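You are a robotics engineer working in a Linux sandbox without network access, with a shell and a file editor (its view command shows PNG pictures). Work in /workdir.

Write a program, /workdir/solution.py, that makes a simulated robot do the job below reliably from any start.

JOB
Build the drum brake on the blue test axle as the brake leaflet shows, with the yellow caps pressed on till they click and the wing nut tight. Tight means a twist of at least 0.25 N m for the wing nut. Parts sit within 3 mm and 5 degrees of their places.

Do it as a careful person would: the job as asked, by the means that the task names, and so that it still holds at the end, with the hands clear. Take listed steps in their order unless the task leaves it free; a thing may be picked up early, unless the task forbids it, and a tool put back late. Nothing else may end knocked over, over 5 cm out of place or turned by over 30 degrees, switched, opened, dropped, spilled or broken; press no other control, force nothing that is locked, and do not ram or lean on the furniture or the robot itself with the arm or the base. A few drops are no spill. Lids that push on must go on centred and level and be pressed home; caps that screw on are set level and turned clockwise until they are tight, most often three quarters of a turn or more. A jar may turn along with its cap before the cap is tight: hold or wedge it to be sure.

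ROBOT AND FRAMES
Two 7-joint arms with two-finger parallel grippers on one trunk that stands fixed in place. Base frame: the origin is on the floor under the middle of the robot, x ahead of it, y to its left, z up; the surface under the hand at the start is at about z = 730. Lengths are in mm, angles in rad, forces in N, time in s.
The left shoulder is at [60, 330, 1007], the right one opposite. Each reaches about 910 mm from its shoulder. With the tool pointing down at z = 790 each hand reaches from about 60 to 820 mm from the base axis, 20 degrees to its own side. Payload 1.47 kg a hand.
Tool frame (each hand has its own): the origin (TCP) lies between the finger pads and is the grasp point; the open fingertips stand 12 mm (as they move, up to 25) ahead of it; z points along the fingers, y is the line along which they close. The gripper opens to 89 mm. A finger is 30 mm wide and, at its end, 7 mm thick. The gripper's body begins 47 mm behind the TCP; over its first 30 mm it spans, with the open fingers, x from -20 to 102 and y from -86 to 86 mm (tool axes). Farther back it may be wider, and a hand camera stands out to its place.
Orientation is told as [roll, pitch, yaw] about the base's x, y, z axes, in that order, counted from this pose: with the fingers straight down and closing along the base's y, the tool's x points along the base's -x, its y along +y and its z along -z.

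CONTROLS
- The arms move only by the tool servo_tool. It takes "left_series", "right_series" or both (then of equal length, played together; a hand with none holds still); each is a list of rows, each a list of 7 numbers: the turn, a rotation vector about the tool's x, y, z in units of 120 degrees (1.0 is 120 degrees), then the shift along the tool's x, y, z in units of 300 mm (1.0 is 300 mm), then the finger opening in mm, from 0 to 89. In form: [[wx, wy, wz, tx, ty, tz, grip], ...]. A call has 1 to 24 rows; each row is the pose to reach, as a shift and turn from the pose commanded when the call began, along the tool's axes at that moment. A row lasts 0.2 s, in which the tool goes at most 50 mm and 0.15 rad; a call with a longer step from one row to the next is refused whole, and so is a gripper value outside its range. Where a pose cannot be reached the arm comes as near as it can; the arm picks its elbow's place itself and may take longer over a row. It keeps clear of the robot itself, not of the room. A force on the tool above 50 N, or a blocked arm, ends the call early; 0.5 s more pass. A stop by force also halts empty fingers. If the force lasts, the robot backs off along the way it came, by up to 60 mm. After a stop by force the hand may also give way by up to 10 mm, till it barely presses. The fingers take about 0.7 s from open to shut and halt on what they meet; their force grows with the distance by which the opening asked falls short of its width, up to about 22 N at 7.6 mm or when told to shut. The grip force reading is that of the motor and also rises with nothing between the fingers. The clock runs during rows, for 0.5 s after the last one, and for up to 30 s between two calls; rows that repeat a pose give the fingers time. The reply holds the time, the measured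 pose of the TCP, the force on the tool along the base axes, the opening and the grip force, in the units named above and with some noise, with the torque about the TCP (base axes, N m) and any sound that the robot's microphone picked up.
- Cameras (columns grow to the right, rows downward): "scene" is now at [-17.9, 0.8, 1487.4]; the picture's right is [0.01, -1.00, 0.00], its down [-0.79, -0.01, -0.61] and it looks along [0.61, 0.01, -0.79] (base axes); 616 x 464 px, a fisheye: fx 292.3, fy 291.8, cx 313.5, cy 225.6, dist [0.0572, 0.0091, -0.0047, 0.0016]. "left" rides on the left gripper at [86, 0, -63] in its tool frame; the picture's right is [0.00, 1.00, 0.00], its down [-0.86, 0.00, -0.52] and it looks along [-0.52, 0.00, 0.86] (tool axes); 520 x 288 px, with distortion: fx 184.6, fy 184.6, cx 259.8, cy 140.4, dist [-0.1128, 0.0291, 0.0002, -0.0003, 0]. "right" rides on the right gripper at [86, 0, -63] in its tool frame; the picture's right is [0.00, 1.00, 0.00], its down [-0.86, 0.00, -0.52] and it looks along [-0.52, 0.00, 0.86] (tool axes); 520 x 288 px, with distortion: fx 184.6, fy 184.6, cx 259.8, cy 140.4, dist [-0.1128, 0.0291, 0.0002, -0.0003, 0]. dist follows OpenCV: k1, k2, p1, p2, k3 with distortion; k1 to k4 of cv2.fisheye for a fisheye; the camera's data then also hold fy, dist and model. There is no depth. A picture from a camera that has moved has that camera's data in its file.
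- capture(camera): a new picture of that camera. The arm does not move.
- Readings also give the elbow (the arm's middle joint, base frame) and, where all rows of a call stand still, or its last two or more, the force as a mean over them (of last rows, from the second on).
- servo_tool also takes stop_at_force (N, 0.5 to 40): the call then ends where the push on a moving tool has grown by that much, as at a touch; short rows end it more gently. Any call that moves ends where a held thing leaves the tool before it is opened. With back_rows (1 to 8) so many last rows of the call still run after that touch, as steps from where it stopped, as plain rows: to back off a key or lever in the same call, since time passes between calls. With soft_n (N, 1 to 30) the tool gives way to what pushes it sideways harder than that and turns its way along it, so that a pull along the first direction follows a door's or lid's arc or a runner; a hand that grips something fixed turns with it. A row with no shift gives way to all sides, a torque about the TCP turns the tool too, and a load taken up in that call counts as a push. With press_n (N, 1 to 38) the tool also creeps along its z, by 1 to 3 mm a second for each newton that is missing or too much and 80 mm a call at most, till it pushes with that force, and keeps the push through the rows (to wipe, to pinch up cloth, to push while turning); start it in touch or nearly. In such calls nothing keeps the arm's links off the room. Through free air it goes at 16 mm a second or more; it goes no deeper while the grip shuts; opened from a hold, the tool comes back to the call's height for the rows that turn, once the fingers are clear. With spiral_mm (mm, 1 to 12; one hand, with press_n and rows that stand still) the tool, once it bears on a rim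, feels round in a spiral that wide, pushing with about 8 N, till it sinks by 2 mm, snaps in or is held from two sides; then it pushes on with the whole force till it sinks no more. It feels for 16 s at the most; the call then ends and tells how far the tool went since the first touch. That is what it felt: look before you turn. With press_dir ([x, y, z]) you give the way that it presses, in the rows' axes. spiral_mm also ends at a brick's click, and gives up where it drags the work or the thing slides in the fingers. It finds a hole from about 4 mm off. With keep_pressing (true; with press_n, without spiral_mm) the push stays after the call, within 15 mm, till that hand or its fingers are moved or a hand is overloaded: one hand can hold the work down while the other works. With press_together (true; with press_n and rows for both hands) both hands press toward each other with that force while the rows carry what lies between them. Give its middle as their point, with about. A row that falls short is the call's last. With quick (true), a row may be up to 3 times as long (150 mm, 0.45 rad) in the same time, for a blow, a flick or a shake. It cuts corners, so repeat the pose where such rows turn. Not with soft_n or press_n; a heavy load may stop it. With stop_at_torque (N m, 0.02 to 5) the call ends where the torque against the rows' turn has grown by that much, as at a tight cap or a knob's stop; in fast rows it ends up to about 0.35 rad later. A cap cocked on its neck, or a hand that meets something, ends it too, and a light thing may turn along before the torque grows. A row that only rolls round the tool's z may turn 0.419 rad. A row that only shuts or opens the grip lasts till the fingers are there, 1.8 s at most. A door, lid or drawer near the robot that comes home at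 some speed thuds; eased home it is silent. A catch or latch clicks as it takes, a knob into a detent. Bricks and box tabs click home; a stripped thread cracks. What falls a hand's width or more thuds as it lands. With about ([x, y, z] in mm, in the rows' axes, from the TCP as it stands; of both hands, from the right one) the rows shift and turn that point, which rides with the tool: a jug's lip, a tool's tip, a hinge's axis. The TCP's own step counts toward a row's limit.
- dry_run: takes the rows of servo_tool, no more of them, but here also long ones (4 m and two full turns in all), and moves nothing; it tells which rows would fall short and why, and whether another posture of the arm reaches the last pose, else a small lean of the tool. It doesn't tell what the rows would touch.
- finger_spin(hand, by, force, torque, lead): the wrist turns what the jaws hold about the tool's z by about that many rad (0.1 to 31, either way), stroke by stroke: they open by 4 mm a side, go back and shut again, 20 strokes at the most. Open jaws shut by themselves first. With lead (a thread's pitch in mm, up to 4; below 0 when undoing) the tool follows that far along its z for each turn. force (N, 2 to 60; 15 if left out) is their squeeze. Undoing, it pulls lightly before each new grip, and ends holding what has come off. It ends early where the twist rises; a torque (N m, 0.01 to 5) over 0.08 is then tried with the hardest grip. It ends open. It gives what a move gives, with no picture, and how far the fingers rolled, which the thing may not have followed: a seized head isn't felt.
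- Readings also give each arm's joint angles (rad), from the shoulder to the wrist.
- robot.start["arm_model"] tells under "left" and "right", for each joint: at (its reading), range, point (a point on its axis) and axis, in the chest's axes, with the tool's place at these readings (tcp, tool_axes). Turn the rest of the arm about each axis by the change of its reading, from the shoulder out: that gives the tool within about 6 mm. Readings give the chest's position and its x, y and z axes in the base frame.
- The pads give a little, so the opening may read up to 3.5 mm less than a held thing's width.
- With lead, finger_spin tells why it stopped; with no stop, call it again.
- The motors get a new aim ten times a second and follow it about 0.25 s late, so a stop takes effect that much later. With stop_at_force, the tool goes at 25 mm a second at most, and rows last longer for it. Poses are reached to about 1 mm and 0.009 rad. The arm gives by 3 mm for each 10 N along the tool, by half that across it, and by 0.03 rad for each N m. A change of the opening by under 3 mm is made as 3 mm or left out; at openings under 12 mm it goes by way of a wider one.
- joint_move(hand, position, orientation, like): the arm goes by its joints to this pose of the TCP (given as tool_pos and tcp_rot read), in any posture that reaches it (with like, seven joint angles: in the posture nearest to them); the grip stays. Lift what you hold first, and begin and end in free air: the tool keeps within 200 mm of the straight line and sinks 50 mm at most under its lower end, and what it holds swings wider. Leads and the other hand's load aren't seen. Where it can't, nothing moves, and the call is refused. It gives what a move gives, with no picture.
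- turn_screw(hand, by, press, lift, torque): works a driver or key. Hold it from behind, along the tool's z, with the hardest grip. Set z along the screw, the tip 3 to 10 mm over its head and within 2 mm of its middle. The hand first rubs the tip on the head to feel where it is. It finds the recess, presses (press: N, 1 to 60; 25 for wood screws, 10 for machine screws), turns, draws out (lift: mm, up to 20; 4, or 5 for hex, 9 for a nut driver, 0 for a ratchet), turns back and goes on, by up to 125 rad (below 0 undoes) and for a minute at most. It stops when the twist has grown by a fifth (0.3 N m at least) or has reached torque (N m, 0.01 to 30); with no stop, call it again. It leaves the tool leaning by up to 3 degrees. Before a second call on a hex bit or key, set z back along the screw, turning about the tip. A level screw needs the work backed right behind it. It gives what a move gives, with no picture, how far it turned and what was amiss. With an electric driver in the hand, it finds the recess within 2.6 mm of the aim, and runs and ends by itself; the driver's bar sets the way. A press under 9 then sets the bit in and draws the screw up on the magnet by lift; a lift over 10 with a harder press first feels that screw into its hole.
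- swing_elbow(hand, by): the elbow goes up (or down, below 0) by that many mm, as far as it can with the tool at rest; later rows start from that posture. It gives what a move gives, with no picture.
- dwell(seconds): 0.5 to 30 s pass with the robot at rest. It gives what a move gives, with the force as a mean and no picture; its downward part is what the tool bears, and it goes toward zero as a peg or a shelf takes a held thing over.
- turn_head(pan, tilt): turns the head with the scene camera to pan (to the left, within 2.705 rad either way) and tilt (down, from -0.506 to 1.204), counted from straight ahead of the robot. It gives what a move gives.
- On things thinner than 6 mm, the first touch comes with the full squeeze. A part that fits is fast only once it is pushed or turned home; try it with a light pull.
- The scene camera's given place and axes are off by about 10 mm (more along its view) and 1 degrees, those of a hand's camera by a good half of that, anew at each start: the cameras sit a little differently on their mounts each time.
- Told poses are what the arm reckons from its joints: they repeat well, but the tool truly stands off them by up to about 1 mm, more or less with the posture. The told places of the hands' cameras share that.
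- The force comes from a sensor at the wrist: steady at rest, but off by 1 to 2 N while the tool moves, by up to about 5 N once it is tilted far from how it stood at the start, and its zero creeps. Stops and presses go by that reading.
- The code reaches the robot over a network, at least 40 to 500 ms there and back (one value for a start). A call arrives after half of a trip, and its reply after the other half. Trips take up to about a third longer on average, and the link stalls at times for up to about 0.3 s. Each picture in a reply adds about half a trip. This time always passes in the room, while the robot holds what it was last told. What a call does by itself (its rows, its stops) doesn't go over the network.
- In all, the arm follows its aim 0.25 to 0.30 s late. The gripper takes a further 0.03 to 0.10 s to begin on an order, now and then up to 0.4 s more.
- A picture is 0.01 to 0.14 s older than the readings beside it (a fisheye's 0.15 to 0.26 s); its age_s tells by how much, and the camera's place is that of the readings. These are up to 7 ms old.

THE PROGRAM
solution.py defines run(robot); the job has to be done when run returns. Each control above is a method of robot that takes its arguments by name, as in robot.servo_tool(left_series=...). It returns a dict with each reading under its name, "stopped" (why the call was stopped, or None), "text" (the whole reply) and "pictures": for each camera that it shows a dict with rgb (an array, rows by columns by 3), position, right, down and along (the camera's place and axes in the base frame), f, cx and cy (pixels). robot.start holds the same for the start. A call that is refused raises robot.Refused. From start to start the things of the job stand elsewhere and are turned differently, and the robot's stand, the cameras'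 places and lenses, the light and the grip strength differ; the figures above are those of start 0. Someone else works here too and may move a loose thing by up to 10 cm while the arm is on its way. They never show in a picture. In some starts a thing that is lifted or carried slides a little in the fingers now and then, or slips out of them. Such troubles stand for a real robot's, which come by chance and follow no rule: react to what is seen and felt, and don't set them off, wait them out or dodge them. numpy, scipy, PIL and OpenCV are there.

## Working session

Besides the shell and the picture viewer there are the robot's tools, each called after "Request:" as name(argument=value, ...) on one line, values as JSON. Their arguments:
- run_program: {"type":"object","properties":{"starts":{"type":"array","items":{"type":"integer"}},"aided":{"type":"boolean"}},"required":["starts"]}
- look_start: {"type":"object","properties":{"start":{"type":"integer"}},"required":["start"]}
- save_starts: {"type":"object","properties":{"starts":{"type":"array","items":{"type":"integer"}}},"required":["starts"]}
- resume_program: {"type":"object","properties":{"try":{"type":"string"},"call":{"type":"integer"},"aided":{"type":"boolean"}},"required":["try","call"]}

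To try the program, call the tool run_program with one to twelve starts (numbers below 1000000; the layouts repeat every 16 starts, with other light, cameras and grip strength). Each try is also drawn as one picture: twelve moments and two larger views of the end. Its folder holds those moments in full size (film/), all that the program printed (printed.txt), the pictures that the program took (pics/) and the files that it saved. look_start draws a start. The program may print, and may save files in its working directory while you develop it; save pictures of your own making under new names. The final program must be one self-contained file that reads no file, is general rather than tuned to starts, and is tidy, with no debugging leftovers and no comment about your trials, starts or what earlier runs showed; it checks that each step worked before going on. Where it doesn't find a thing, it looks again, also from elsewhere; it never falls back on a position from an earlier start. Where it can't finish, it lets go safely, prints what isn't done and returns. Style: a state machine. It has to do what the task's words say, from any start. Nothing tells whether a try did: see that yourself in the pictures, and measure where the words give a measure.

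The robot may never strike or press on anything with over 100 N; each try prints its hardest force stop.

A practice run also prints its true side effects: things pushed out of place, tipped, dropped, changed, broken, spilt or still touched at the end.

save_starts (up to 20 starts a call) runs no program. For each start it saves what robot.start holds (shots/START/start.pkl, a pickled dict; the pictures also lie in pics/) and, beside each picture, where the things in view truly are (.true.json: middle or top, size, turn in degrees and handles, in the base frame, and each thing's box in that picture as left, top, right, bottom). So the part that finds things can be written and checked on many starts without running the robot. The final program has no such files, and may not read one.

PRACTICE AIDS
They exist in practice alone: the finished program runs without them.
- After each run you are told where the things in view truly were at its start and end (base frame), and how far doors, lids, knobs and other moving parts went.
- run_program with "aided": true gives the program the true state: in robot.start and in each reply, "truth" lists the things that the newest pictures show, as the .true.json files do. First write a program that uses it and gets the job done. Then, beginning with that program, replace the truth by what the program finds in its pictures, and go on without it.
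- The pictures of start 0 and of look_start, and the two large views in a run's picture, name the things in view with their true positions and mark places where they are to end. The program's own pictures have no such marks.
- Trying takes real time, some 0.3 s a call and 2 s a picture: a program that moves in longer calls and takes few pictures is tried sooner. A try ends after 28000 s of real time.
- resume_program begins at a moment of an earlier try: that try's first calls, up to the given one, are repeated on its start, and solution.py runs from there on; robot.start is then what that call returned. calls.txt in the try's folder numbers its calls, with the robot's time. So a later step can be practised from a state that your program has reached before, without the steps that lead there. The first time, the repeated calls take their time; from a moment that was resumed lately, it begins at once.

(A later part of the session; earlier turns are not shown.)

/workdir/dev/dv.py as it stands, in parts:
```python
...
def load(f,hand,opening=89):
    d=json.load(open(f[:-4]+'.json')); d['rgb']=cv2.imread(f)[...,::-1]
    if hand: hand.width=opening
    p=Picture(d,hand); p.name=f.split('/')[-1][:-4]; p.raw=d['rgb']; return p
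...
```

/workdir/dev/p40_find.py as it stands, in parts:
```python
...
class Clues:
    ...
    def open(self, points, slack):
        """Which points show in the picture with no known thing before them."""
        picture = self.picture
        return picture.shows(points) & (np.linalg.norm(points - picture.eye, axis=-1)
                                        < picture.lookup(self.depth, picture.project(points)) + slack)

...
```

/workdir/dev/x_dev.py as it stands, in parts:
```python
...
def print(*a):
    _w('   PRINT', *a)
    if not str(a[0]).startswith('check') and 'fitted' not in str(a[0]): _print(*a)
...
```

```bash
cd /workdir/dev; sed -n 331,600p p70_job.py; cat x_dev.py; cat tr.sh mk.sh res.py
```

```text
        plate = self.fitted('plate')
        tools = [plate.T @ pose([0, -54, 14 + fingertip(76)], rz(yaw) @ DOWN) for yaw in (PI / 2, -PI / 2)]
        hand, tool = max(((hand, tool) for hand in self.hands for tool in tools),
                         key=lambda choice: min(40, choice[0].slack(choice[1])) + 10 * (choice[0] is self.hand))
        self.use(hand).opening = WIDE
        hand.go(hand.clear_of(tool, self.obstacles(), 15), self.obstacles())
        hand.settle(hand.aim)
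        self.tries['shoes'] += 1
        if hand.lower(tool[2, 3], 4.5, 6):
            raise Snag('the fingers met something')
        hand.set_fingers(73)
        print('check pinch', hand.width, hand.push)
        hand.set_fingers(WIDE)
        hand.move(hand.clear_of(hand.aim, self.obstacles(), 15), 20.0)
        return self.choose

    def pick(self):
        hand, part, plan = self.use(self.plan.hand), self.part, self.plan
        hand.opening = WIDE
        views = hand.sight(part.T @ plan.grasp.tool, part.middle, 125 + 0.6 * part.shape.radius, self.obstacles())
        others, give = self.things(part), 1e-4 if abs(part.T[2, 2]) > 0.9999 else 0.03
        T = fit(part.shape, grounded(part.shape, part.T, others), views, [2, 2, 0.15, give, give, 0.04], others,
                (4, 3, 2, 1.5, 1.2, 1.2))
        if edge_match(part.shape, T, views, others)[0] < 0.4 or part.kind.apart(T, part.T) > 6:
            return self.choose
        part.T = self.origin = T
        tool, hand.opening = T @ plan.grasp.tool, plan.opening
        hand.go(hand.clear_of(tool, self.obstacles(), 15), self.obstacles())
        hand.settle(hand.aim, within=1.5)
        if hand.lower(tool[2, 3] + 6, 4.5, 6):
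            raise Snag('the fingers met something')
        hand.settle(shifted(tool, 6 * UP))
        skim = rise(tool, finger_boxes(plan.opening), self.obstacles(part)) > -2 and part.name in ('link', 'washer')
        if hand.lower(tool[2, 3] - 1.5 * skim, 1.5, 4) and hand.at[2, 3] > tool[2, 3] + 1.2:
            raise Snag('the fingers met something')
        grasp = inv(hand.at) @ T
        hand.set_fingers(0)
        if not -3.8 < hand.width - plan.grasp.width < 2.5:
            raise Snag(f'the fingers stopped at {hand.width} mm')
        if part.name in ('cam', 'link', *SHOES):
            grasp = pose(apply(grasp, plan.grasp.centre), plan.grasp.tool[:3, :3].T) @ pose(-plan.grasp.centre)
        hand.load, hand.load_width = part, hand.width
        hand.grasp = shifted(grasp, [0, -apply(grasp, plan.grasp.centre)[1], 0])
        part.T, part.fast = None, False
        if plan.goal is not None:
            return self.set_down
        x, y, z = apply(inv(self.axle), T[:3, 3])
        return self.fasten if part.name == 'nut' and math.hypot(x, y) < 3 and z < AXLE_TOP - 4 else self.insert

    def carry(self, T):
        """Brings the held part to above a pose; gives the tool's pose for it."""
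        hand, obstacles = self.hand, self.obstacles()
        hand.go(hand.clear_of(T @ inv(hand.grasp), obstacles, 9), obstacles)
        self.review_grasp()
        return T @ inv(hand.grasp)

    def review_grasp(self):
        """Looks whether the held part has slid or turned in the fingers, and takes that into account."""
        hand = self.hand
        kind, views, others = hand.load.kind, [hand.look()], self.things()
        held = hand.at @ hand.grasp
        frame = pose(apply(held, self.plan.grasp.centre), hand.at[:3, :3])
        spin = 0.1 if kind.name in ('plate', 'drum', *SHOES) else 0.01
        moves = [np.zeros(6), *np.diag([4, 0, 4, 0, 0.2, 0])[[0, 2, 4]], *np.diag([-4, 0, 8, 0, -0.2, 0])[[0, 2, 4]]]
        moves += [np.r_[0, 0, 0, 0, 0, a] for a in (-0.3, -0.15, 0.15, 0.3) if kind.name in ('plate', 'drum')]
        fits = [fit(kind.shape, start @ inv(frame) @ held, views, [2, 0.3, 2, 0.01, 0.1, spin], others, (4, 3, 2, 1.5, 1.2, 1.2), start)
                for move in moves for start in [frame @ twist(move)]]
        matches = np.array([edge_match(kind.shape, T, views, others) for T in fits])
        best = (matches[:, 0] * matches[:, 1] / (matches[:, 1] + 20) + 0.08 * (np.arange(len(fits)) == 0)).argmax()
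        change = untwist(inv(frame) @ fits[best] @ inv(held) @ frame)
        print('check held', kind.name, np.round(edge_match(kind.shape, held, views, others), 2), best, matches[:, 0], change.round(3))
        if np.linalg.norm(change[:3]) < 2.2 and abs(change[4]) * kind.shape.radius < 2.2 or matches[best].prod() < 40:
            change[:5] = 0
        hand.grasp = inv(hand.at) @ frame @ twist(change) @ inv(frame) @ held

    def let_go(self, opening):
        hand, part = self.hand, self.hand.load
        part.T, hand.load = hand.at @ hand.grasp, None
        hand.set_fingers(opening)
        hand.move_by(4 * UP, 4.0)
        hand.move(hand.clear_of(hand.aim, self.obstacles(), 15), 20.0)

    def put(self, goal, fall, opening):
        hand = self.hand
        tool = self.carry(goal)
        hand.settle(pose([*tool[:2, 3], hand.aim[2, 3]], tool[:3, :3]), within=1.5)
        if hand.lower(tool[2, 3] + fall + 4, 4.0, 5) or hand.lower(tool[2, 3] + fall - 2.5, 1.0, 3.5):
            hand.move_by(0.6 * UP)
        self.let_go(opening)

    def set_down(self):
        self.put(self.plan.goal, self.plan.fall, self.plan.release)
        return self.inspect if self.part.name == self.step.name else self.choose

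    def insert(self):
        hand, step, plan, part = self.hand, self.step, self.plan, self.part
        seat, side = self.seat @ plan.twin, SHOES.get(part.name)
        entry = self.carry(swung(seat, side, 0.025) if side else seat)
        tool = seat @ inv(hand.grasp)
        if step.catches:
            self.thread(entry, step.catches[0])
        else:
            hand.settle(shifted(tool, (plan.fall + 4) * UP))
            hand.settle(shifted(tool, (plan.fall + 0.3) * UP), within=0.45)
        for catch in step.catches[1:]:
            self.slide(tool[2, 3] + catch + 2.5, 4.0)
            self.slide(tool[2, 3] + catch - 4, 1.0)
        if side:
            hand.move(hand.aim @ inv(entry) @ tool, 1.0, rest=1)
        if part.name == 'nut':
            return self.fasten
        if part.name == 'cap':
            return self.press
        if step.catches:
            self.slide(tool[2, 3] + plan.fall + 2.5, 4.0)
            if hand.lower(tool[2, 3] + (plan.fall if plan.fall > 0.5 else -1.5), 1.0, 5):
                hand.move_by(0.7 * UP)
        self.let_go(plan.release)
        part.T = seat
        return self.inspect

    def thread(self, tool, catch):
        """Gets the held part onto its pin, feeling round for it if it lands on top."""
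        hand, top = self.hand, tool[2, 3] + catch
        if hand.aim[2, 3] > top + 20:
            hand.move(pose([*tool[:2, 3], hand.aim[2, 3]], tool[:3, :3]))
            if hand.lower(top + 4, 4.5, 6):
                raise Snag('the part met something')
        for offset in PROBES if self.part.name in SHOES else PROBES[:3]:
            hand.settle(shifted(tool, offset + (catch + 2.5) * UP))
            if hand.lower(top - 4.5, 0.9, 3.5) and hand.at[2, 3] > top - 2 and self.part.name not in SHOES:
                hand.bear_down(8, 3, spiral_mm=4)
            if hand.at[2, 3] < top - 2:
                return
            hand.move_by(3 * UP)
        raise Snag('the part does not go on')

    def slide(self, z, step):
        """Lowers the part along its pin, giving way to what pushes it sideways."""
        hand = self.hand
        for _ in range(4):
            if not hand.lower(z, step, 7) or hand.at[2, 3] < z + 0.7:
                return
            hand.move_by(2 * UP + np.clip(0.2 * hand.push * [1, 1, 0], -0.8, 0.8))
        raise Snag('the part sticks')

    def press(self):
        """Presses the cap on till it clicks, or holds against a light pull."""
        hand, part = self.hand, self.part
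        hand.heard, centred = '', hand.at
        for force in (16, 22, 28):
            hand.bear_down(force, 12)
            if hand.heard:
                break
        hand.move(pose([*centred[:2, 3], hand.at[2, 3] + 1.5], centred[:3, :3]), rest=1)
        part.fast = bool(hand.heard) or hand.move_by(5 * UP, 0.7, stop_at_force=3)
        self.let_go(self.plan.release)
        part.T, part.fast = self.seat, part.fast or bool(hand.heard)
        return self.inspect

    def fasten(self):
        """Runs the wing nut down in half turns till it is tight."""
        hand, part = self.hand, self.part
        start, lowest = hand.at, (self.seat @ self.plan.twin @ inv(hand.grasp))[2, 3]
        part.T, hand.load = start @ hand.grasp, None

        def at(angle, turned):
            return shifted(start @ pose(R=rz(angle)), UP * max(lowest - start[2, 3], -PITCH * turned / (2 * PI)))

        def advance(to, step, **options):
            way = np.linspace(0, to - angle, math.ceil((to - angle) / step) + 1)[1:]
            stopped = hand.play([at(angle + a, turned + a) for a in way] + [at(to, turned + to - angle)], **options)
            moved = wrap(heading((inv(at(angle, turned)) @ hand.aim)[:, 0]) - PI / 2) + PI / 2
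            return stopped, angle + moved, turned + moved

        angle = turned = 0.0
        while not part.fast and turned < 2 * PI * (THREAD / PITCH + 4):
            if angle > PI - 0.05:
                hand.set_fingers(60)
                hand.play([at(angle - PI * k / 9, turned) for k in range(1, 10)])
                angle -= PI
                hand.settle(at(angle, turned))
                hand.set_fingers(0)
                if not 18 < hand.width < 30:
                    raise Snag('the nut is not between the fingers')
            stiff, angle, turned = advance(PI, rad(15), stop_at_torque=0.13)
            for _ in range(13 * stiff):
                before = hand.wrench[2]
                _, angle, turned = advance(angle + rad(5), rad(2.6))
                part.fast = min(before + 0.15, hand.wrench[2]) > 0.45
                if part.fast:
                    print(f'wing nut tightened to {hand.wrench[2]:.2f} N m')
                    break
        part.T = hand.at @ hand.grasp
        hand.set_fingers(60)
        hand.move(hand.clear_of(hand.aim, self.obstacles(), 20), 20.0)
        return self.inspect

    def check(self):
        """Books a part that was seen to sit in its place, and goes on to the next step."""
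        part = self.part
        print(f'check {part.name}', untwist(inv(self.seat_of(self.step)) @ part.T).round(2))
        part.T, part.fitted = self.seat_of(self.step), True
        print(f'{part.name} fitted')
        self.steps.pop(0)
        self.tries.clear()
        self.failed.clear()
        for hand in self.hands:
            hand.refused.clear()
        return self.choose

    def lose(self):
        hand = self.hand
        print(f'the {hand.load.name} slipped out')
        self.last_seen, hand.load = hand.at[:3, 3], None
        hand.move_by(UP * max(10, TABLE + 150 - hand.aim[2, 3]), 20.0)
        return self.search

    def recover(self):
        """Backs off after a snag, and puts back what the hand holds."""
        hand = self.hand
        if not self.again('snag', 12) or self.ground is None:
            return self.give_up
        self.failed += filter(None, [self.plan])
        if hand.load:
            hand.move(hand.clear_of(hand.aim, self.obstacles(), 9), 8.0)
            self.put(self.origin, 0, self.plan.opening)
        else:
            hand.set_fingers(min(WIDE, max(hand.opening, hand.width + 8)))
            hand.move(hand.clear_of(shifted(hand.aim, 10 * UP), self.obstacles(), 15), 15.0)
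        return self.choose

    def give_up(self):
        print('not done:', ', '.join(step.name for step in self.steps))
        if self.hand and self.hand.load:
            self.hand.lower(TABLE + 20, 4.0, 4)
            self.let_go(self.plan.opening)
        return self.finish

    def finish(self):
        for hand in self.hands:
            self.park(hand)


def run(robot):
    Job(robot).run()


# ---- development hooks (not part of the final program)
import pickle as _pk, time as _tm, traceback as _tb
np.set_printoptions(precision=2, suppress=True, linewidth=200)
_LOG = open('trace.txt', 'w'); _N = [0, 0.0]; _PICS = []; _T0 = _tm.process_time(); _R0 = _tm.time()
_print = print
def _w(*a): _print(*a, file=_LOG, flush=True)
def _d(T): return 'None' if T is None else '%s%s' % (T[:3, 3].round(1), np.degrees(Rotation.from_matrix(T[:3, :3]).as_euler('xyz')).round(1))
def print(*a):
    _w('   PRINT', *a)
    if not str(a[0]).startswith('check') and 'fitted' not in str(a[0]): _print(*a)
class _Rob:
    def __init__(s, r): s.r = r; s.Refused = r.Refused; s.start = r.start
    def __getattr__(s, n):
        def f(**k):
            out = getattr(s.r, n)(**k); _N[0] += 1; _N[1] = out.get('t', _N[1])
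            if n == 'dry_run' and 'short' in out['text']: _w('     dry:', out['text'][:230])
            if n == 'servo_tool' and (out['stopped'] or out.get('heard') or _N[2:] and _N[2]):
                side = 'left' if 'left_series' in k else 'right'; h = _JOB.hands[side == 'right']
                _w('     #%d' % _N[0], {a: b for a, b in k.items() if 'series' not in a and a != 'press_dir'}, len(k[side + '_series']), apply(inv(_JOB.axle), out[side + '_tool_pos']).round(1), 'F', (np.array(out[side + '_wrist_force']) - h.idle[0]).round(1), 'M', (np.array(out[side + '_ft_torque']) - h.idle[1]).round(3) * 1000, 'w', out[side + '_gripper_width'], (out['stopped'] or '')[:40], out.get('heard') or '', (out['stopped'] or '')[28:150] if 'spiral_mm' in k else '')
            return out
        return f
_look = Hand.look
def _lk(s):
    p = _look(s); p.number = _N[0]; _PICS.append((_N[0], s.side, s.width)); _w('     pic', _N[0], s.side); return p
Hand.look = _lk
_near = Finder.near
def _nr(s, kind, T):
    f = _near(s, kind, T); _w('     near', kind.name, 'score %.0f match %.2f moved %.1f' % (f.score, f.match, kind.apart(f.T, T)), _d(f.T)); return f
Finder.near = _nr
_expl = Finder.explain
def _ex(s, cloud, kinds):
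    fs = _expl(s, cloud, kinds)
    if fs: _w('     cloud', len(cloud), cloud.mean(0).round(), '; '.join('%s %.0f %.2f' % (f.kind.name, f.score, f.match) for f in fs[:3]), _d(fs[0].T))
    return fs
Finder.explain = _ex
_STATES = []; _RESUME = _EXTRA = _SKEW = None
def _snapshot(j, name):
    return dict(state=name, call=_N[0], axle=j.axle, board=j.board, parts=[(p.name, p.T, p.fitted) for p in j.parts], steps=len(j.steps),
                part=j.parts.index(j.part) if j.part else None, hand=j.hand.side if j.hand else None, last_seen=j.last_seen,
                hands=[(h.mount, h.wood, h.first_joints) for h in j.hands])
def _hook(name):
    f = getattr(Job, name)
    def g(s):
        _STATES.append(_snapshot(s, name)); _N[2:] = [name in ('insert', 'fasten', 'set_down', 'press', 'close_shoes')]
        _w('%s #%d t%.0f cpu%.0f' % (name.upper(), _N[0], _N[1], _tm.process_time() - _T0), s.part.name if s.part and name != 'choose' else '')
        out = f(s)
        if name == 'decide' and s.plan:
            p = s.plan; _w('     plan', p.hand.side, 'cost %.2f' % p.cost, 'w', p.grasp.width, 'open', p.opening, p.release, 'fall %.1f' % p.fall, 'tool', _d(p.grasp.tool @ pose(R=DOWN)), 'goal', _d(p.goal))
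        if name == 'measure_seat' and _SKEW: s.seat = _SKEW(s)
        if name == 'measure_seat' and s.step.carrier == 'shoes': _w('     posts', [apply(inv(s.axle) @ s.fitted(n).T, (34 * k, s.step.seat[1], 0))[:2] for n, k in SHOES.items()])
        if name == 'measure_seat': _w('     axle', _d(s.axle), 'seat', _d(inv(s.axle) @ s.seat))
        if name == 'pick' and s.hand.load: _w('     held w', s.hand.width, 'grasp err', untwist(s.hand.grasp @ s.plan.grasp.tool).round(2))
        return out
    g.__name__ = name; setattr(Job, name, g)
for _n in 'find_base survey choose search inspect decide measure_seat close_shoes pick set_down insert press fasten check lose recover give_up finish'.split():
    _hook(_n)
def run(robot):
    global _JOB
    _JOB = j = Job(_Rob(robot))
    if _RESUME:
        c = _RESUME['snap']; _N[0] = _RESUME['call']; j.axle, j.board, j.last_seen = c['axle'], c['board'], c['last_seen']
        for p, (_, T, f) in zip(j.parts, c['parts']): p.T, p.fitted = T, f
        j.steps = STEPS[len(STEPS) - c['steps']:]; j.part = None if c['part'] is None else j.parts[c['part']]
        j.hand = c['hand'] and j.hands[c['hand'] == 'right']
        for h, v in zip(j.hands, c['hands']):
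            h.mount, h.wood = v[:2]
            if len(v) > 2: h.first_joints = v[2]
        j.ground = Ground.__new__(Ground); j.ground.__dict__.update(_RESUME['ground'])
        j.find_base = (lambda: _EXTRA(j)) if _EXTRA else getattr(j, c['state'])
    try: j.run()
    except Exception: _w(_tb.format_exc()); _print(_tb.format_exc()[-900:])
    g = j.ground
    _pk.dump(dict(states=_STATES, pics=_PICS, ground=g and g.__dict__), open('states.pkl', 'wb'))
    _print('left', len(j.steps), 'cpu %.0f' % (_tm.process_time() - _T0), 'real %.0f' % (_tm.time() - _R0), _tm.strftime('%H:%M'))
# tr.sh RUN [from-pattern]: compact trace
f=$(ls -d /workdir/runs/$1* | head -1)/trace.txt
grep -v "^     pic\|^CHOOSE\|^DECIDE\|^MEASURE\|^     axle" $f | sed 's/stopped in row/STOP/; s/(left hand): //; s/(right hand): //; s/stop_at_//; s/  */ /g; s/\[ /[/g; s/PRINT //' | cut -c1-${W:-170}
cd /workdir/dev; cat p[0-9][0-9]_*.py x_dev.py $1 > ../solution.py; python3 -m py_compile ../solution.py
# res.py TRY CALL [state] [extra.py]: builds solution.py so that it goes on from a snapshot of that try
import sys,pickle,zlib,base64,glob,os
run=glob.glob('/workdir/runs/%s*'%sys.argv[1])[0]; call=int(sys.argv[2])
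d=pickle.load(open(run+'/states.pkl','rb'))
c=[s for s in d['states'] if s['call']<=call and s['state']==(sys.argv[3] if len(sys.argv)>3 else 'choose')][-1]
print(c['state'],c['call'],c['steps'])
g=d['ground']; g={k:v for k,v in g.items() if k not in('bare','redness')}
blob=base64.b64encode(zlib.compress(pickle.dumps(dict(snap=c,ground=g,call=call)),9)).decode()
open('x_resume.py','w').write('\nimport zlib as _z, base64 as _b\n_RESUME = _pk.loads(_z.decompress(_b.b64decode(%r)))\n'%blob+(open(sys.argv[4]).read() if len(sys.argv)>4 else ''))
os.system('sh mk.sh x_resume.py')
```

```bash
cd /workdir/runs; ls -d 028*; for s in 16 37; do tail -n 4 028_start$s/trace.txt; cat 028_start$s/printed.txt; ls 028_start$s; done; cd ../dev; sh tr.sh 028_start34 | grep -v "^ #" | head -70
```

```text
028_start0
028_start16
028_start33
028_start34
028_start36
028_start37
     pic 97 right
     pic 100 right
     pic 103 right
     cloud 9844 [357. 270. 749.] plate 43180 0.78 [355.5 271.5 729.5][ 0.  -0.  96.8]
calls.txt
film
film.png
pics
printed.txt
solution.py
trace.txt
     pic 97 right
     pic 100 right
     pic 103 right
     cloud 9821 [361. 150. 749.] plate 41643 0.77 [357.8 150.9 729.1][ 0.  -0.  10.4]
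calls.txt
film
film.png
pics
printed.txt
solution.py
trace.txt
FIND_BASE #0 t0 cpu0 
SURVEY #6 t13 cpu0 
 cloud 5822 [491. 191. 751.] drum 19923 0.80 [495.1 194.3 729.8][-0. -0. 49.]
 cloud 1427 [499. 193. 759.] plate 7190 0.45; plate 6424 0.32 [494.3 194.2 751. ][163. -3.7 71.3]
 cloud 2154 [273. -326. 748.] leading shoe 11147 0.72; trailing shoe 8758 0.60; nut 2024 0.42 [294.9 -337.5 729.8][0. -0. 145.2]
 cloud 1821 [318. 354. 749.] nut 907 0.14; cam 897 0.18; leading shoe 759 0.10 [306.9 342.9 739.5][-130.8 9.2 -35.2]
 cloud 793 [341. -11. 743.] trailing shoe 1488 0.10; leading shoe 999 0.11; trailing shoe 381 0.11 [299.4 -16.2 750.8][168.4 0.2 -156.7]
 cloud 528 [428. -110. 742.] sleeve 667 0.12; sleeve 588 0.15; cam 504 0.12 [435.7 -114.1 733.7][71.5 58.8 -109.7]
 cloud 508 [625. 302. 744.] cam 383 0.13; nut 165 0.12 [616.8 312.6 737.8][-150.6 79.6 157. ]
 cloud 405 [319. 342. 744.] spring 32 0.15; spring 12 0.15 [308.7 344.9 731.8][36.9 -0.4 -55.7]
 cloud 329 [360. -322. 745.] nut 2503 0.75; nut 1443 0.53; cam 1433 0.45 [359.9 -320.2 730. ][0. 0. 55.5]
 cloud 283 [277. -88. 739.] spring 2487 0.74; spring 2452 0.73 [274. -88.7 733.6][0. -0. 24.]
 cloud 281 [261. -168. 738.] spring 2578 0.73; spring 2557 0.73 [259.7 -166.9 734.8][-0. 0. -21.7]
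 cloud 276 [475. -150. 750.] washer 1392 0.70 [475.7 -149.6 748.3][0. 0. 14.1]
 cloud 218 [553. -353. 749.] sleeve 116 0.15 [542.3 -359.1 740.6][101.3 75.3 102.6]
 cloud 152 [407. -235. 764.] nut 1326 0.60; sleeve 1286 0.82; cam 1160 0.54 [406. -233.8 767. ][180. -0. -118.3]
 cloud 151 [478. -212. 751.] link 1196 0.77; cam 715 0.37; cam 574 0.46 [477.6 -214. 747.2][0. -0. 92.]
 cloud 142 [694. -299. 748.] cam 555 0.23; nut 537 0.21; nut 522 0.24 [668. -288.5 748.6][-81.7 33.5 -99.3]
 cloud 99 [417. -381. 739.] cap 726 0.75; cap 713 0.73 [420.7 -380.7 735.5][176.3 89. -12.9]
 cloud 89 [617. -271. 748.] sleeve 241 0.10; sleeve 237 0.15; nut 215 0.18 [610.7 -269.5 728.7][-21.4 53.8 -4.4]
 cloud 83 [433. -29. 745.] cap 910 0.64; cap 831 0.67 [433.8 -28.7 747.9][-180. -0. -179.9]
 cloud 69 [296. -93. 738.] nut 675 0.46; nut 520 0.36; cam 483 0.39 [294.5 -84.7 725.2][-2.4 -8.3 24.6]
 cloud 66 [252. -37. 743.] nut 1039 0.51; link 886 0.64; cam 872 0.46 [257.3 -34.9 751.2][-179.7 15.5 -164.8]
 cloud 29 [193. -71. 751.] sleeve 378 0.52; sleeve 133 0.43 [185.9 -68.2 731.7][1.4 13.1 0.4]
 cloud 1821 [318. 354. 749.] cam 897 0.18; cam 511 0.16; trailing shoe 405 0.19 [325.3 329.2 737.2][96.1 53.8 -134.4]
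 cloud 793 [341. -11. 743.] trailing shoe 1488 0.10; trailing shoe 381 0.11 [299.4 -16.2 750.8][168.4 0.2 -156.7]
 cloud 528 [428. -110. 742.] cam 504 0.12; cam 298 0.15 [442.5 -113.5 756.4][-173.7 63.7 5.5]
 cloud 508 [625. 302. 744.] cam 383 0.13 [616.8 312.6 737.8][-150.6 79.6 157. ]
 cloud 273 [279. -328. 744.] cam 502 0.21; cam 125 0.22 [293. -307.7 738.1][-91. 37.4 139.3]
 cloud 152 [407. -235. 764.] cam 1160 0.54; cam 1039 0.52 [406.8 -241.3 741.8][-15.3 2. 8.5]
 cloud 142 [694. -299. 748.] cam 555 0.23; cam 462 0.29 [668. -288.5 748.6][-81.7 33.5 -99.3]
 cloud 89 [617. -271. 748.] cam 139 0.13 [645.5 -275.7 740.9][-111. 39.4 56. ]
 cloud 66 [252. -37. 743.] cam 872 0.46; cam 867 0.50 [244.8 -41.9 733.1][-13.8 41.8 12.1]
INSPECT #104 t115 cpu276 cap
 near cap score 847 match 0.70 moved 18.3 [434.3 -29.1 738.3][-0. 0. 14.5]
 plan right cost 0.95 w 14.6 open 28.6 24.6 fall 0.0 tool [4.2 -4.2 27.6][0. 0. 135.] goal [514.2 -36.2 730. ][0. 0. 14.5]
PICK #113 t159 cpu282 cap
 held w 15.0 grasp err [0.34 -0.08 -0.23 -0. 0. 0. ]
SET_DOWN #130 t184 cpu283 cap
 check held cap [0.69 96.41] 0 [0.7 0.17 0.19 0.67 0.31 0.34 0.7 ] [-0.44 -0.04 0.17 -0. 0.03 0. ]
INSPECT #140 t196 cpu283 plate
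 near plate score 3709 match 0.23 moved 2.9 [494.1 193.8 749.8][162.4 -5. 70.5]
SEARCH #151 t215 cpu286 plate
 cloud 5078 [499. 189. 755.] trailing shoe 2113 0.20; trailing shoe 1020 0.20 [492.5 196.1 749.8][-5. 0.1 166.2]
SEARCH #163 t231 cpu317 plate
 cloud 1691 [336. 7. 746.] plate 2131 0.16; plate 1792 0.22 [295. 31.6 733.3][-2.7 1.5 -66.8]
 cloud 5101 [497. 192. 748.] trailing shoe 1909 0.22; trailing shoe 1596 0.24 [499.7 196.4 747. ][0.7 1.5 83.2]
 cloud 1691 [336. 7. 746.] plate 2131 0.16; trailing shoe 1971 0.12; plate 1792 0.22 [295. 31.6 733.3][-2.7 1.5 -66.8]
 cloud 1325 [318. 358. 747.] trailing shoe 470 0.13; trailing shoe 441 0.12 [330.5 387. 750.8][169.1 -3.2 86.9]
 cloud 438 [195. 212. 746.] trailing shoe 1458 0.36; trailing shoe 222 0.32 [231.1 222.3 721.3][-15.8 -6.8 50.2]
SEARCH #238 t340 cpu397 plate
 cloud 5287 [498. 189. 748.] trailing shoe 1688 0.23; trailing shoe 997 0.24 [495.4 196.8 768.5][-180. -0. 135.8]
 cloud 1561 [320. 353. 748.] trailing shoe -212 0.13 [332. 345.3 780.7][-91.4 -83.7 -1.6]
 cloud 567 [195. 213. 747.] trailing shoe 804 0.34; trailing shoe 136 0.24 [168.8 206.2 769.4][49.6 -73.4 139.7]
 cloud 445 [337. -5. 739.] trailing shoe -659 0.12 [330.9 -9.8 779.9][-110.5 -78.3 -66.5]
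 cloud 286 [686. -303. 743.] trailing shoe 719 0.19; trailing shoe 702 0.20 [681. -253.1 741.4][2.1 -5.6 78. ]
 cloud 276 [677. 152. 758.] trailing shoe 797 0.34 [692.5 151. 789.7][6.8 -85. 86.9]
SEARCH #315 t459 cpu584 plate
 cloud 2037 [319. 356. 749.] plate 2216 0.17 [336.9 383.2 751.8][171.3 -2.9 -43.7]
 cloud 5228 [499. 190. 749.] trailing shoe 1728 0.24; trailing shoe 1234 0.20 [495.7 198.7 747.8][0. -0. 89.2]
 cloud 2037 [319. 356. 749.] plate 2216 0.17; trailing shoe 969 0.17; trailing shoe 963 0.19 [336.9 383.2 751.8][171.3 -2.9 -43.7]
 cloud 1585 [337. 5. 746.] trailing shoe 1759 0.11; trailing shoe 1040 0.13 [327.8 4.5 781.9][72.3 -84.2 104.5]
 cloud 522 [612. -259. 748.] trailing shoe 293 0.15 [635.5 -249.7 785.3][86.4 -88.6 -102.6]
 cloud 498 [200. 224. 744.] trailing shoe 1134 0.28; trailing shoe 217 0.25 [233.5 216.8 719.1][-11.8 -2.5 49.9]
SEARCH #392 t576 cpu666 plate
GIVE_UP #392 t576 cpu666 plate
 not done: plate, cam, leading shoe, trailing shoe, spring, spring, link, cap, cap, sleeve, drum, washer, nut
FINISH #392 t576 cpu666 plate
```

```bash
cd /workdir/dev; python3 - <<'E'
import json,glob
f=glob.glob('/workdir/shots/2/**/*scene*.true.json',recursive=True)[0]
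d=json.load(open(f))
for t in (d if isinstance(d,list) else d.get('things',d)):
    print(str(t)[:220])
E
ls /workdir/shots/2 /workdir/shots/2/pics; cat dv.py
```

```text
{'name': 'backing plate', 'centre': [279.0, 188.0, 749.0], 'size': [154.0, 131.0, 38.0], 'yaw': 80.0, 'tilt': 0, 'foot_top_z': [730.0, 768.0], 'box': [235, 264, 289, 311]}
{'name': 'brake cam', 'centre': [192.0, -69.0, 752.0], 'size': [20.0, 20.0, 44.0], 'yaw': -92.0, 'tilt': 0, 'foot_top_z': [730.0, 774.0], 'box': [351, 318, 359, 327]}
{'name': 'leading shoe', 'centre': [271.0, -321.0, 741.0], 'size': [52.0, 102.0, 22.0], 'yaw': 145.0, 'tilt': 0, 'foot_top_z': [730.0, 752.0], 'box': [430, 280, 467, 313]}
{'name': 'trailing shoe', 'centre': [266.0, 9.0, 741.0], 'size': [52.0, 102.0, 22.0], 'yaw': -169.0, 'tilt': 0, 'foot_top_z': [730.0, 752.0], 'box': [307, 285, 347, 306]}
{'name': 'return spring', 'centre': [260.0, -167.0, 735.0], 'size': [79.0, 11.0, 10.0], 'yaw': 159.0, 'tilt': 0, 'foot_top_z': [730.0, 740.0], 'box': [385, 290, 398, 315]}
{'name': 'return spring', 'centre': [274.0, -89.0, 735.0], 'size': [79.0, 11.0, 10.0], 'yaw': -156.0, 'tilt': 0, 'foot_top_z': [730.0, 740.0], 'box': [355, 283, 371, 309]}
{'name': 'link plate', 'centre': [478.0, -214.0, 749.0], 'size': [43.0, 17.0, 3.0], 'yaw': -88.0, 'tilt': 0, 'foot_top_z': [748.0, 751.0], 'box': [399, 229, 412, 235]}
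{'name': 'axle sleeve', 'centre': [406.0, -234.0, 754.0], 'size': [22.0, 22.0, 28.0], 'yaw': 132.0, 'tilt': 0, 'foot_top_z': [740.0, 768.0], 'box': [409, 247, 419, 258]}
{'name': 'brake drum', 'centre': [495.0, 194.0, 756.0], 'size': [125.0, 125.0, 52.0], 'yaw': -23.0, 'tilt': 0, 'foot_top_z': [730.0, 782.0], 'box': [250, 198, 293, 239]}
{'name': 'axle washer', 'centre': [476.0, -151.0, 749.0], 'size': [30.0, 30.0, 2.0], 'yaw': -88.0, 'tilt': 0, 'foot_top_z': [748.0, 750.0], 'box': [380, 227, 390, 236]}
{'name': 'pin cap', 'centre': [416.0, -380.0, 736.0], 'size': [15.0, 15.0, 12.0], 'yaw': -132.0, 'tilt': 0, 'foot_top_z': [730.0, 742.0]}
{'name': 'pin cap', 'centre': [434.0, -29.0, 744.0], 'size': [15.0, 15.0, 12.0], 'yaw': -93.0, 'tilt': 0, 'foot_top_z': [738.0, 750.0]}
{'name': 'wing nut', 'centre': [360.0, -320.0, 742.0], 'size': [50.0, 23.0, 25.0], 'yaw': -123.0, 'tilt': 0, 'foot_top_z': [730.0, 755.0], 'box': [436, 263, 451, 276]}
{'name': 'brake parts board', 'centre': [478.0, -239.0, 747.0], 'size': [224.0, 176.0, 34.0], 'yaw': -88.0, 'tilt': 0, 'foot_top_z': [730.0, 764.0], 'box': [374, 210, 452, 264]}
{'name': 'brake leaflet', 'centre': [719.0, -73.0, 863.0], 'size': [420.0, 193.0, 265.0], 'yaw': -87.0, 'tilt': 0, 'foot_top_z': [730.0, 995.0], 'box': [295, 101, 437, 198]}
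/workdir/shots/2:
pics
start.pkl

/workdir/shots/2/pics:
000_left.json
000_left.png
000_left.true.json
000_right.json
000_right.png
000_right.true.json
000_scene.json
000_scene.png
000_scene.true.json
# development helpers on top of the real modules
import json,glob,sys,os,time
sys.path.insert(0,'/workdir/dev')
_src=''.join(open(f).read() for f in sorted(glob.glob('/workdir/dev/p[0-9][0-9]_*.py')))
exec(compile(_src,'sol','exec'))
np.set_printoptions(precision=2,suppress=True,linewidth=200)
class FakeHand:
    def __init__(s,side='right',mount=None): s.side=side; s.mount=np.eye(4) if mount is None else np.array(mount); s.width=89
def load(f,hand,opening=89):
    d=json.load(open(f[:-4]+'.json')); d['rgb']=cv2.imread(f)[...,::-1]
    if hand: hand.width=opening
    p=Picture(d,hand); p.name=f.split('/')[-1][:-4]; p.raw=d['rgb']; return p
def pics(run,hand,*ns,opening=89): return [load(glob.glob(f'/workdir/runs/{run}*/pics/{n:03d}_*.png')[0],hand,opening) for n in ns]
def show(p,things=(),sc=3,size=None,others=(),mask=False,crop=True):
    uvs=[p.project(apply(T,p.outline(s,T,others)[0])) for s,T in things]; al=np.vstack(uvs) if uvs else np.zeros((0,2))
    lo,hi=np.array([0,0]),p.size
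    if crop and len(al): lo=np.clip(al.min(0)-12,0,p.size-20).astype(int); hi=np.clip(al.max(0)+12,lo+10,p.size).astype(int)
    if size: sc=min(size[0]/(hi[0]-lo[0]),size[1]/(hi[1]-lo[1]))
    im=(255*(p.raw[...,::-1]/255)**0.8).astype(np.uint8)
    if mask: im[~p.unmasked]=im[~p.unmasked]//2+np.array([90,0,90],np.uint8)
    im=cv2.resize(im[lo[1]:hi[1],lo[0]:hi[0]],None,fx=sc,fy=sc,interpolation=cv2.INTER_CUBIC)
    for uv,c in zip(uvs,[(0,255,0),(255,255,0),(255,0,255),(0,128,255)]*9):
        for u in (uv-lo+0.5)*sc-0.5: cv2.circle(im,(int(u[0]*16),int(u[1]*16)),int(min(13,6*sc)),c,-1,cv2.LINE_AA,4)
    cv2.putText(im,p.name,(4,14),0,0.45,(255,255,255),1); return im
def sheet(ims,cols,out='/workdir/pics/m.png'):
    H=max(i.shape[0] for i in ims); W=max(i.shape[1] for i in ims)
    g=np.zeros(((len(ims)+cols-1)//cols*H,cols*W,3),np.uint8)
    for k,i in enumerate(ims): g[k//cols*H:k//cols*H+i.shape[0],k%cols*W:k%cols*W+i.shape[1]]=i
    cv2.imwrite(out,g)
def desc(T): return '%s rpy %s'%(T[:3,3],np.degrees(Rotation.from_matrix(T[:3,:3]).as_euler('xyz')))
import pickle
def loadlog(run):
    log=pickle.load(open(glob.glob(f'/workdir/runs/{run}*/log.pkl')[0],'rb'))
    H={'left':FakeHand('left'),'right':FakeHand('right'),None:None}; out=[]
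    for k,(tag,side,w,d) in enumerate(log):
        h=H[side]
        if h: h.width=w
        p=Picture(d,h); p.name=f'{k}{side[0] if side else "s"}'; p.raw=d['rgb']; p.tag=tag; p.side=side; out.append(p)
    return H,out
NAMES={'backing plate':'plate','brake cam':'cam','leading shoe':'leading shoe','trailing shoe':'trailing shoe','return spring':'spring','link plate':'link','axle sleeve':'sleeve','brake drum':'drum','axle washer':'washer','pin cap':'cap','wing nut':'nut','brake parts board':'board'}
def truth(k):
    out={}
    for f in glob.glob(f'/workdir/shots/{k%16}/pics/*.true.json'):
        d=json.load(open(f))
        for t in (d if isinstance(d,list) else d.get('things',d)):
            if t['name'] in NAMES: out[(t['name'],tuple(t['centre']))]=t
    res=[]
    for t in out.values():
        kind=NAMES[t['name']]; R=rz(rad(t['yaw'])); res.append((kind,pose(np.array(t['centre'])-R@SHAPES[kind].middle,R),t))
    return res
def calibrated(run):
    H,P=loadlog(run); f='/workdir/dev/cache_%s.pkl'%run
    if os.path.exists(f): c=pickle.load(open(f,'rb'))
    else:
        near=blue_patches(P[0])[0][0][:3,3]; c={}
        for s in ('left','right'):
            A=calibrate(H[s],[p for p in P if p.side==s and p.tag=='calib'],near); c[s]=(A,H[s].mount,H[s].wood)
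        pickle.dump(c,open(f,'wb'))
    for s in c: H[s].axle,H[s].mount,H[s].wood=c[s]
    return H,P[1:]
```

View /workdir/runs/028_start34/film.png

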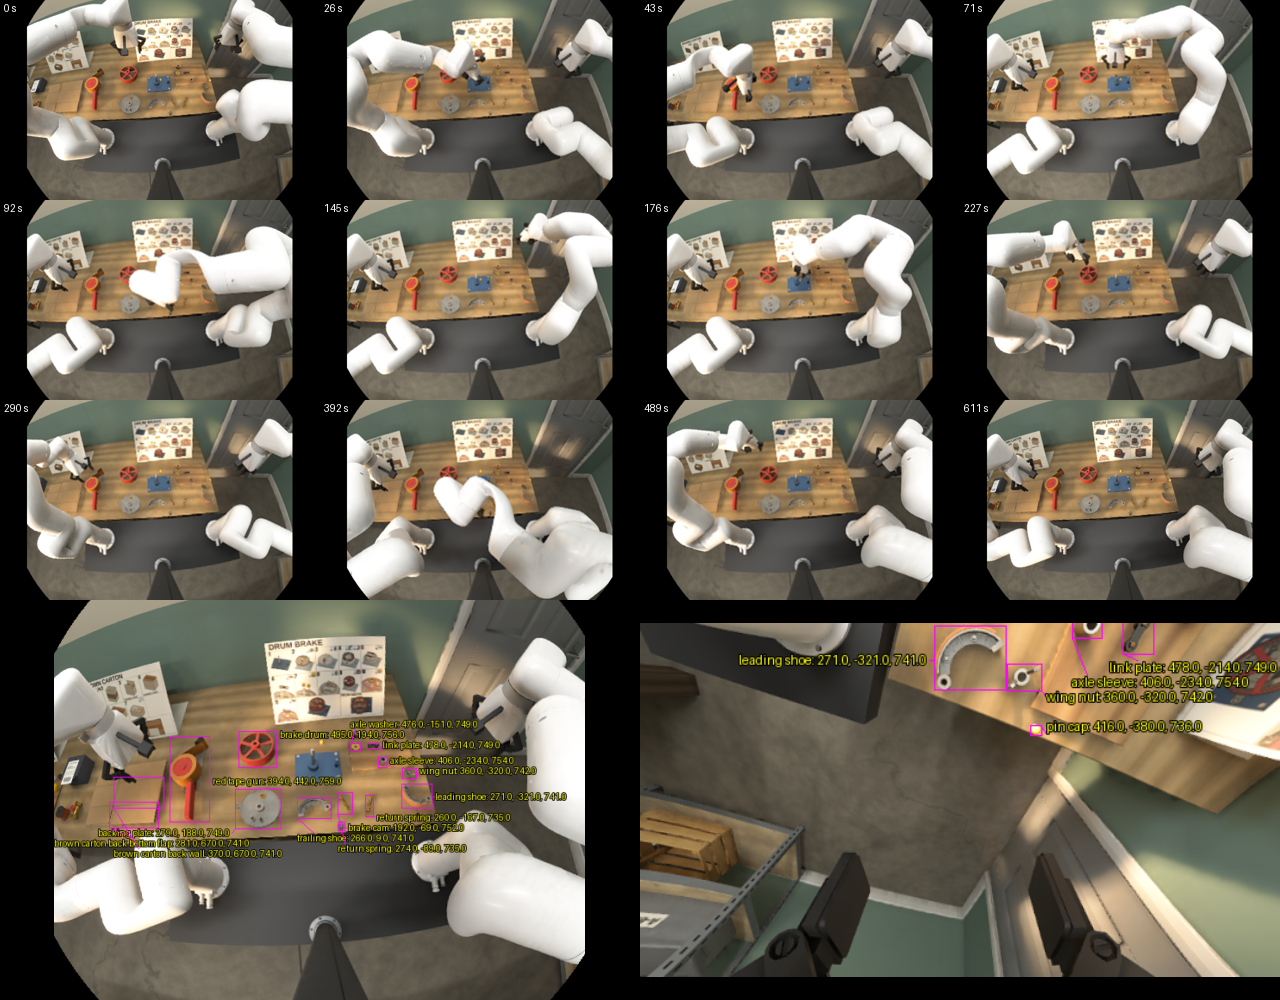

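```bash
cd /workdir/dev; cat > gm.py <<'E'
import pickle,sys,glob,numpy as np,cv2
ims=[]
for r in sys.argv[1:]:
    g=pickle.load(open(glob.glob('/workdir/runs/%s*'%r)[0]+'/states.pkl','rb'))['ground']
    im=np.zeros((*g['table'].shape,3),np.uint8); im[g['table']]=(60,60,60)
    if 'bare' in g: im[g['bare']>0]=(90,150,190)
    im[g['heights']>0]=(0,0,255)
    ims.append(cv2.resize(im[::-1,::-1],None,fx=2,fy=2,interpolation=cv2.INTER_NEAREST))
while len(ims)%2: ims.append(ims[0]*0)
cv2.imwrite('/workdir/pics/m.png',np.vstack([np.hstack(ims[k:k+2]) for k in range(0,len(ims),2)]))
E
python3 gm.py 028_start34 028_start33 028_start36 028_start0; sh tr.sh 028_start33 | grep -v "^ #\|^ cloud" | tail -n 60
```

```text
INSPECT #465 t632 cpu120 spring
 near spring score 2940 match 0.81 moved 1.2 [290.5 -134.6 735.3][0. -0. 147.6]
 plan right cost 1.76 w 79 open 89.0 89.0 fall 10.5 tool [0. 0. 12.3][0. 0. 90.] goal None
 posts [array([32.28, -21.78]), array([-34.37, -21.25])]
PICK #485 t656 cpu125 spring
 pick: STOP 1 the force on the tool passed its limit at 50 N (the readings are from after the stop); the commanded pose is now the measured one
RECOVER #505 t682 cpu125 spring
INSPECT #507 t684 cpu125 spring
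 near spring score -2510 match 0.05 moved 0.5 [290.7 -135. 734.4][0. -0. 147.2]
SEARCH #516 t699 cpu126 spring
INSPECT #528 t715 cpu128 spring
 near spring score 3020 match 0.83 moved 1.1 [258.7 -74.1 735. ][0. -0. 147.9]
 plan left cost 1.99 w 79 open 89.0 89.0 fall 10.5 tool [0. 0. 12.3][0. 0. -90.] goal None
 posts [array([32.06, -21.61]), array([-34.73, -21.38])]
PICK #550 t746 cpu133 spring
 held w 79.2 grasp err [-0. -0. 0.34 -0. 0. -0.01]
INSERT #568 t768 cpu133 spring
 check held spring [0.61 406.21] 0 [0.69 0.49 0.52 0.71 0.41 0.38 0.76] [-0.27 -0.08 0.66 -0.01 0.06 0.01]
INSPECT #577 t778 cpu134 spring
 near spring score 1240 match 0.65 moved 1.3 [387.9 3.7 780. ][0. 0. 89.8]
CHECK #586 t790 cpu136 spring
 check spring [-0.96 -0.06 1.06 -0. 0. 3.14]
 spring fitted
INSPECT #586 t790 cpu136 spring
 near spring score 3051 match 0.83 moved 0.7 [322.9 -318.4 735.1][0. -0. 112.4]
 plan left cost 2.28 w 79 open 89.0 89.0 fall 10.5 tool [0. 0. 12.3][0. 0. -90.] goal None
 posts [array([33.1 , 21.93]), array([-34.88, 22.33])]
PICK #611 t832 cpu142 spring
 dry: left hand would fall short: row 6, 7, 8, 9, 10, 11, 12 (row 6: joint 1 at its end (1 is at the shoulder); short by 38.0 mm and 0.052 rad; another posture of the arm
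 dry: left hand would fall short: row 6, 7, 8, 9, 10, 11, 12 (row 6: joint 1 at its end (1 is at the shoulder); short by 21.0 mm and 0.017 rad; another posture of the arm
 dry: left hand would fall short: row 6, 7, 8, 9, 10, 11 (row 6: joint 1 at its end (1 is at the shoulder); short by 35.0 mm and 0.035 rad; another posture of the arm rea
 dry: left hand would fall short: row 6, 7, 8, 9, 10, 11, 12 (row 6: joint 1 at its end (1 is at the shoulder); short by 23.0 mm and 0.017 rad; another posture of the arm
 dry: left hand would fall short: row 6, 7, 8, 9, 10, 11, 12 (row 6: joint 1 at its end (1 is at the shoulder); short by 21.0 mm and 0.017 rad; another posture of the arm
 dry: left hand would fall short: row 6, 7, 8, 9, 10, 11, 12 (row 6: joint 1 at its end (1 is at the shoulder); short by 21.0 mm and 0.017 rad; another posture of the arm
 dry: left hand would fall short: row 6, 7, 8, 9, 10, 11, 12 (row 6: joint 1 at its end (1 is at the shoulder); short by 21.0 mm and 0.017 rad; another posture of the arm
 dry: left hand would fall short: row 6, 7, 8, 9, 10, 11, 12 (row 6: joint 1 at its end (1 is at the shoulder); short by 21.0 mm and 0.017 rad; another posture of the arm
 pick: out of reach
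RECOVER #619 t832 cpu142 spring
INSPECT #621 t839 cpu142 spring
 near spring score 3060 match 0.83 moved 0.1 [322.9 -318.4 735.2][0. -0. 112.4]
 plan left cost 2.43 w 79 open 89.0 89.0 fall 10.5 tool [0. 0. 12.3][0. 0. 90.] goal None
 posts [array([33.14, 21.97]), array([-35.08, 22.46])]
PICK #645 t875 cpu146 spring
 dry: left hand would fall short: row 11, 12 (row 11: the arm would meet the other arm; short by 25.0 mm and 0.035 rad; no clear posture reaches the last pose from here; 
 dry: left hand would fall short: row 11, 12 (row 11: the arm would meet the other arm; short by 15.0 mm and 0.017 rad; no clear posture reaches the last pose from here; 
 dry: left hand would fall short: row 3 (row 3: the arm would meet the other arm; short by 21.0 mm and 0.0 rad; no clear posture reaches the last pose from here; it does 
 held w 79.2 grasp err [0.27 -0.05 -0.37 -0. 0. -0. ]
INSERT #667 t899 cpu147 spring
 check held spring [0.52 398.77] 0 [0.65 0.43 0.44 0.65 0.5 0.43 0.63] [-2.09 -0.02 1.45 0.01 -0.03 -0.01]
INSPECT #678 t914 cpu147 spring
 near spring score 1350 match 0.60 moved 10.6 [432.5 3.3 785.7][45.5 0.6 -87.4]
INSPECT #687 t928 cpu152 spring
 near spring score 1327 match 0.61 moved 1.3 [432.6 2.7 785.8][50.4 1.8 -88.1]
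INSPECT #696 t944 cpu155 spring
 near spring score 1409 match 0.61 moved 0.8 [432.6 2.8 785.5][51.7 1.2 -88.5]
INSPECT #705 t961 cpu159 spring
 near spring score 1370 match 0.62 moved 1.1 [432.7 2.8 785.2][56.2 0.6 -88.7]
GIVE_UP #714 t976 cpu163 spring
 not done: spring, link, cap, cap, sleeve, drum, washer, nut
FINISH #714 t976 cpu163 spring
```

View /workdir/pics/m.png

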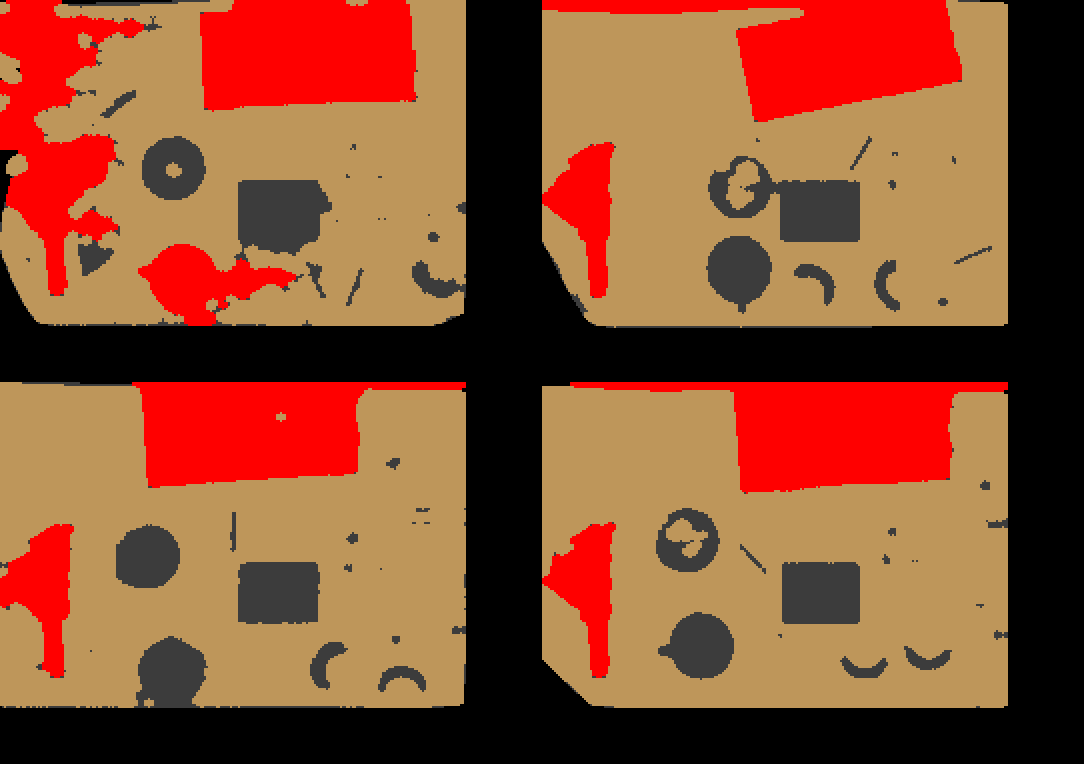

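```bash
cd /workdir/dev; ls ../runs/028_start34/pics | grep png | head -40 | tr '\n' ' '; cat mont.py; python3 mont.py /workdir/pics/m.png 3 0.8 $(ls ../runs/028_start34/pics/*left.png | sed -n '8,19p')
```

```text
000_left.png 000_right.png 000_scene.png 007_scene.png 010_left.png 014_left.png 017_left.png 021_left.png 024_left.png 028_left.png 031_left.png 035_left.png 039_left.png 042_left.png 046_left.png 049_left.png 052_left.png 056_left.png 059_left.png 062_left.png 069_right.png 072_right.png 076_right.png 079_right.png 083_right.png 086_right.png 090_right.png 093_right.png 097_right.png 100_right.png 104_right.png 107_right.png 110_right.png 114_right.png 117_right.png 120_right.png 124_right.png 128_right.png 131_right.png 135_right.png import sys, cv2, numpy as np
out=sys.argv[1]; cols=int(sys.argv[2]); sc=float(sys.argv[3]); fs=sys.argv[4:]
ims=[]
for f in fs:
    im=cv2.imread(f); im=cv2.resize(im,None,fx=sc,fy=sc,interpolation=cv2.INTER_CUBIC if sc>1 else cv2.INTER_AREA)
    cv2.putText(im,f.split('/')[-1][:-4],(4,14),0,0.45,(0,255,0),1)
    ims.append(im)
H=max(i.shape[0] for i in ims); W=max(i.shape[1] for i in ims)
rows=(len(ims)+cols-1)//cols
g=np.zeros((rows*H,cols*W,3),np.uint8)
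for k,i in enumerate(ims): g[k//cols*H:k//cols*H+i.shape[0],k%cols*W:k%cols*W+i.shape[1]]=i
cv2.imwrite(out,g)
```

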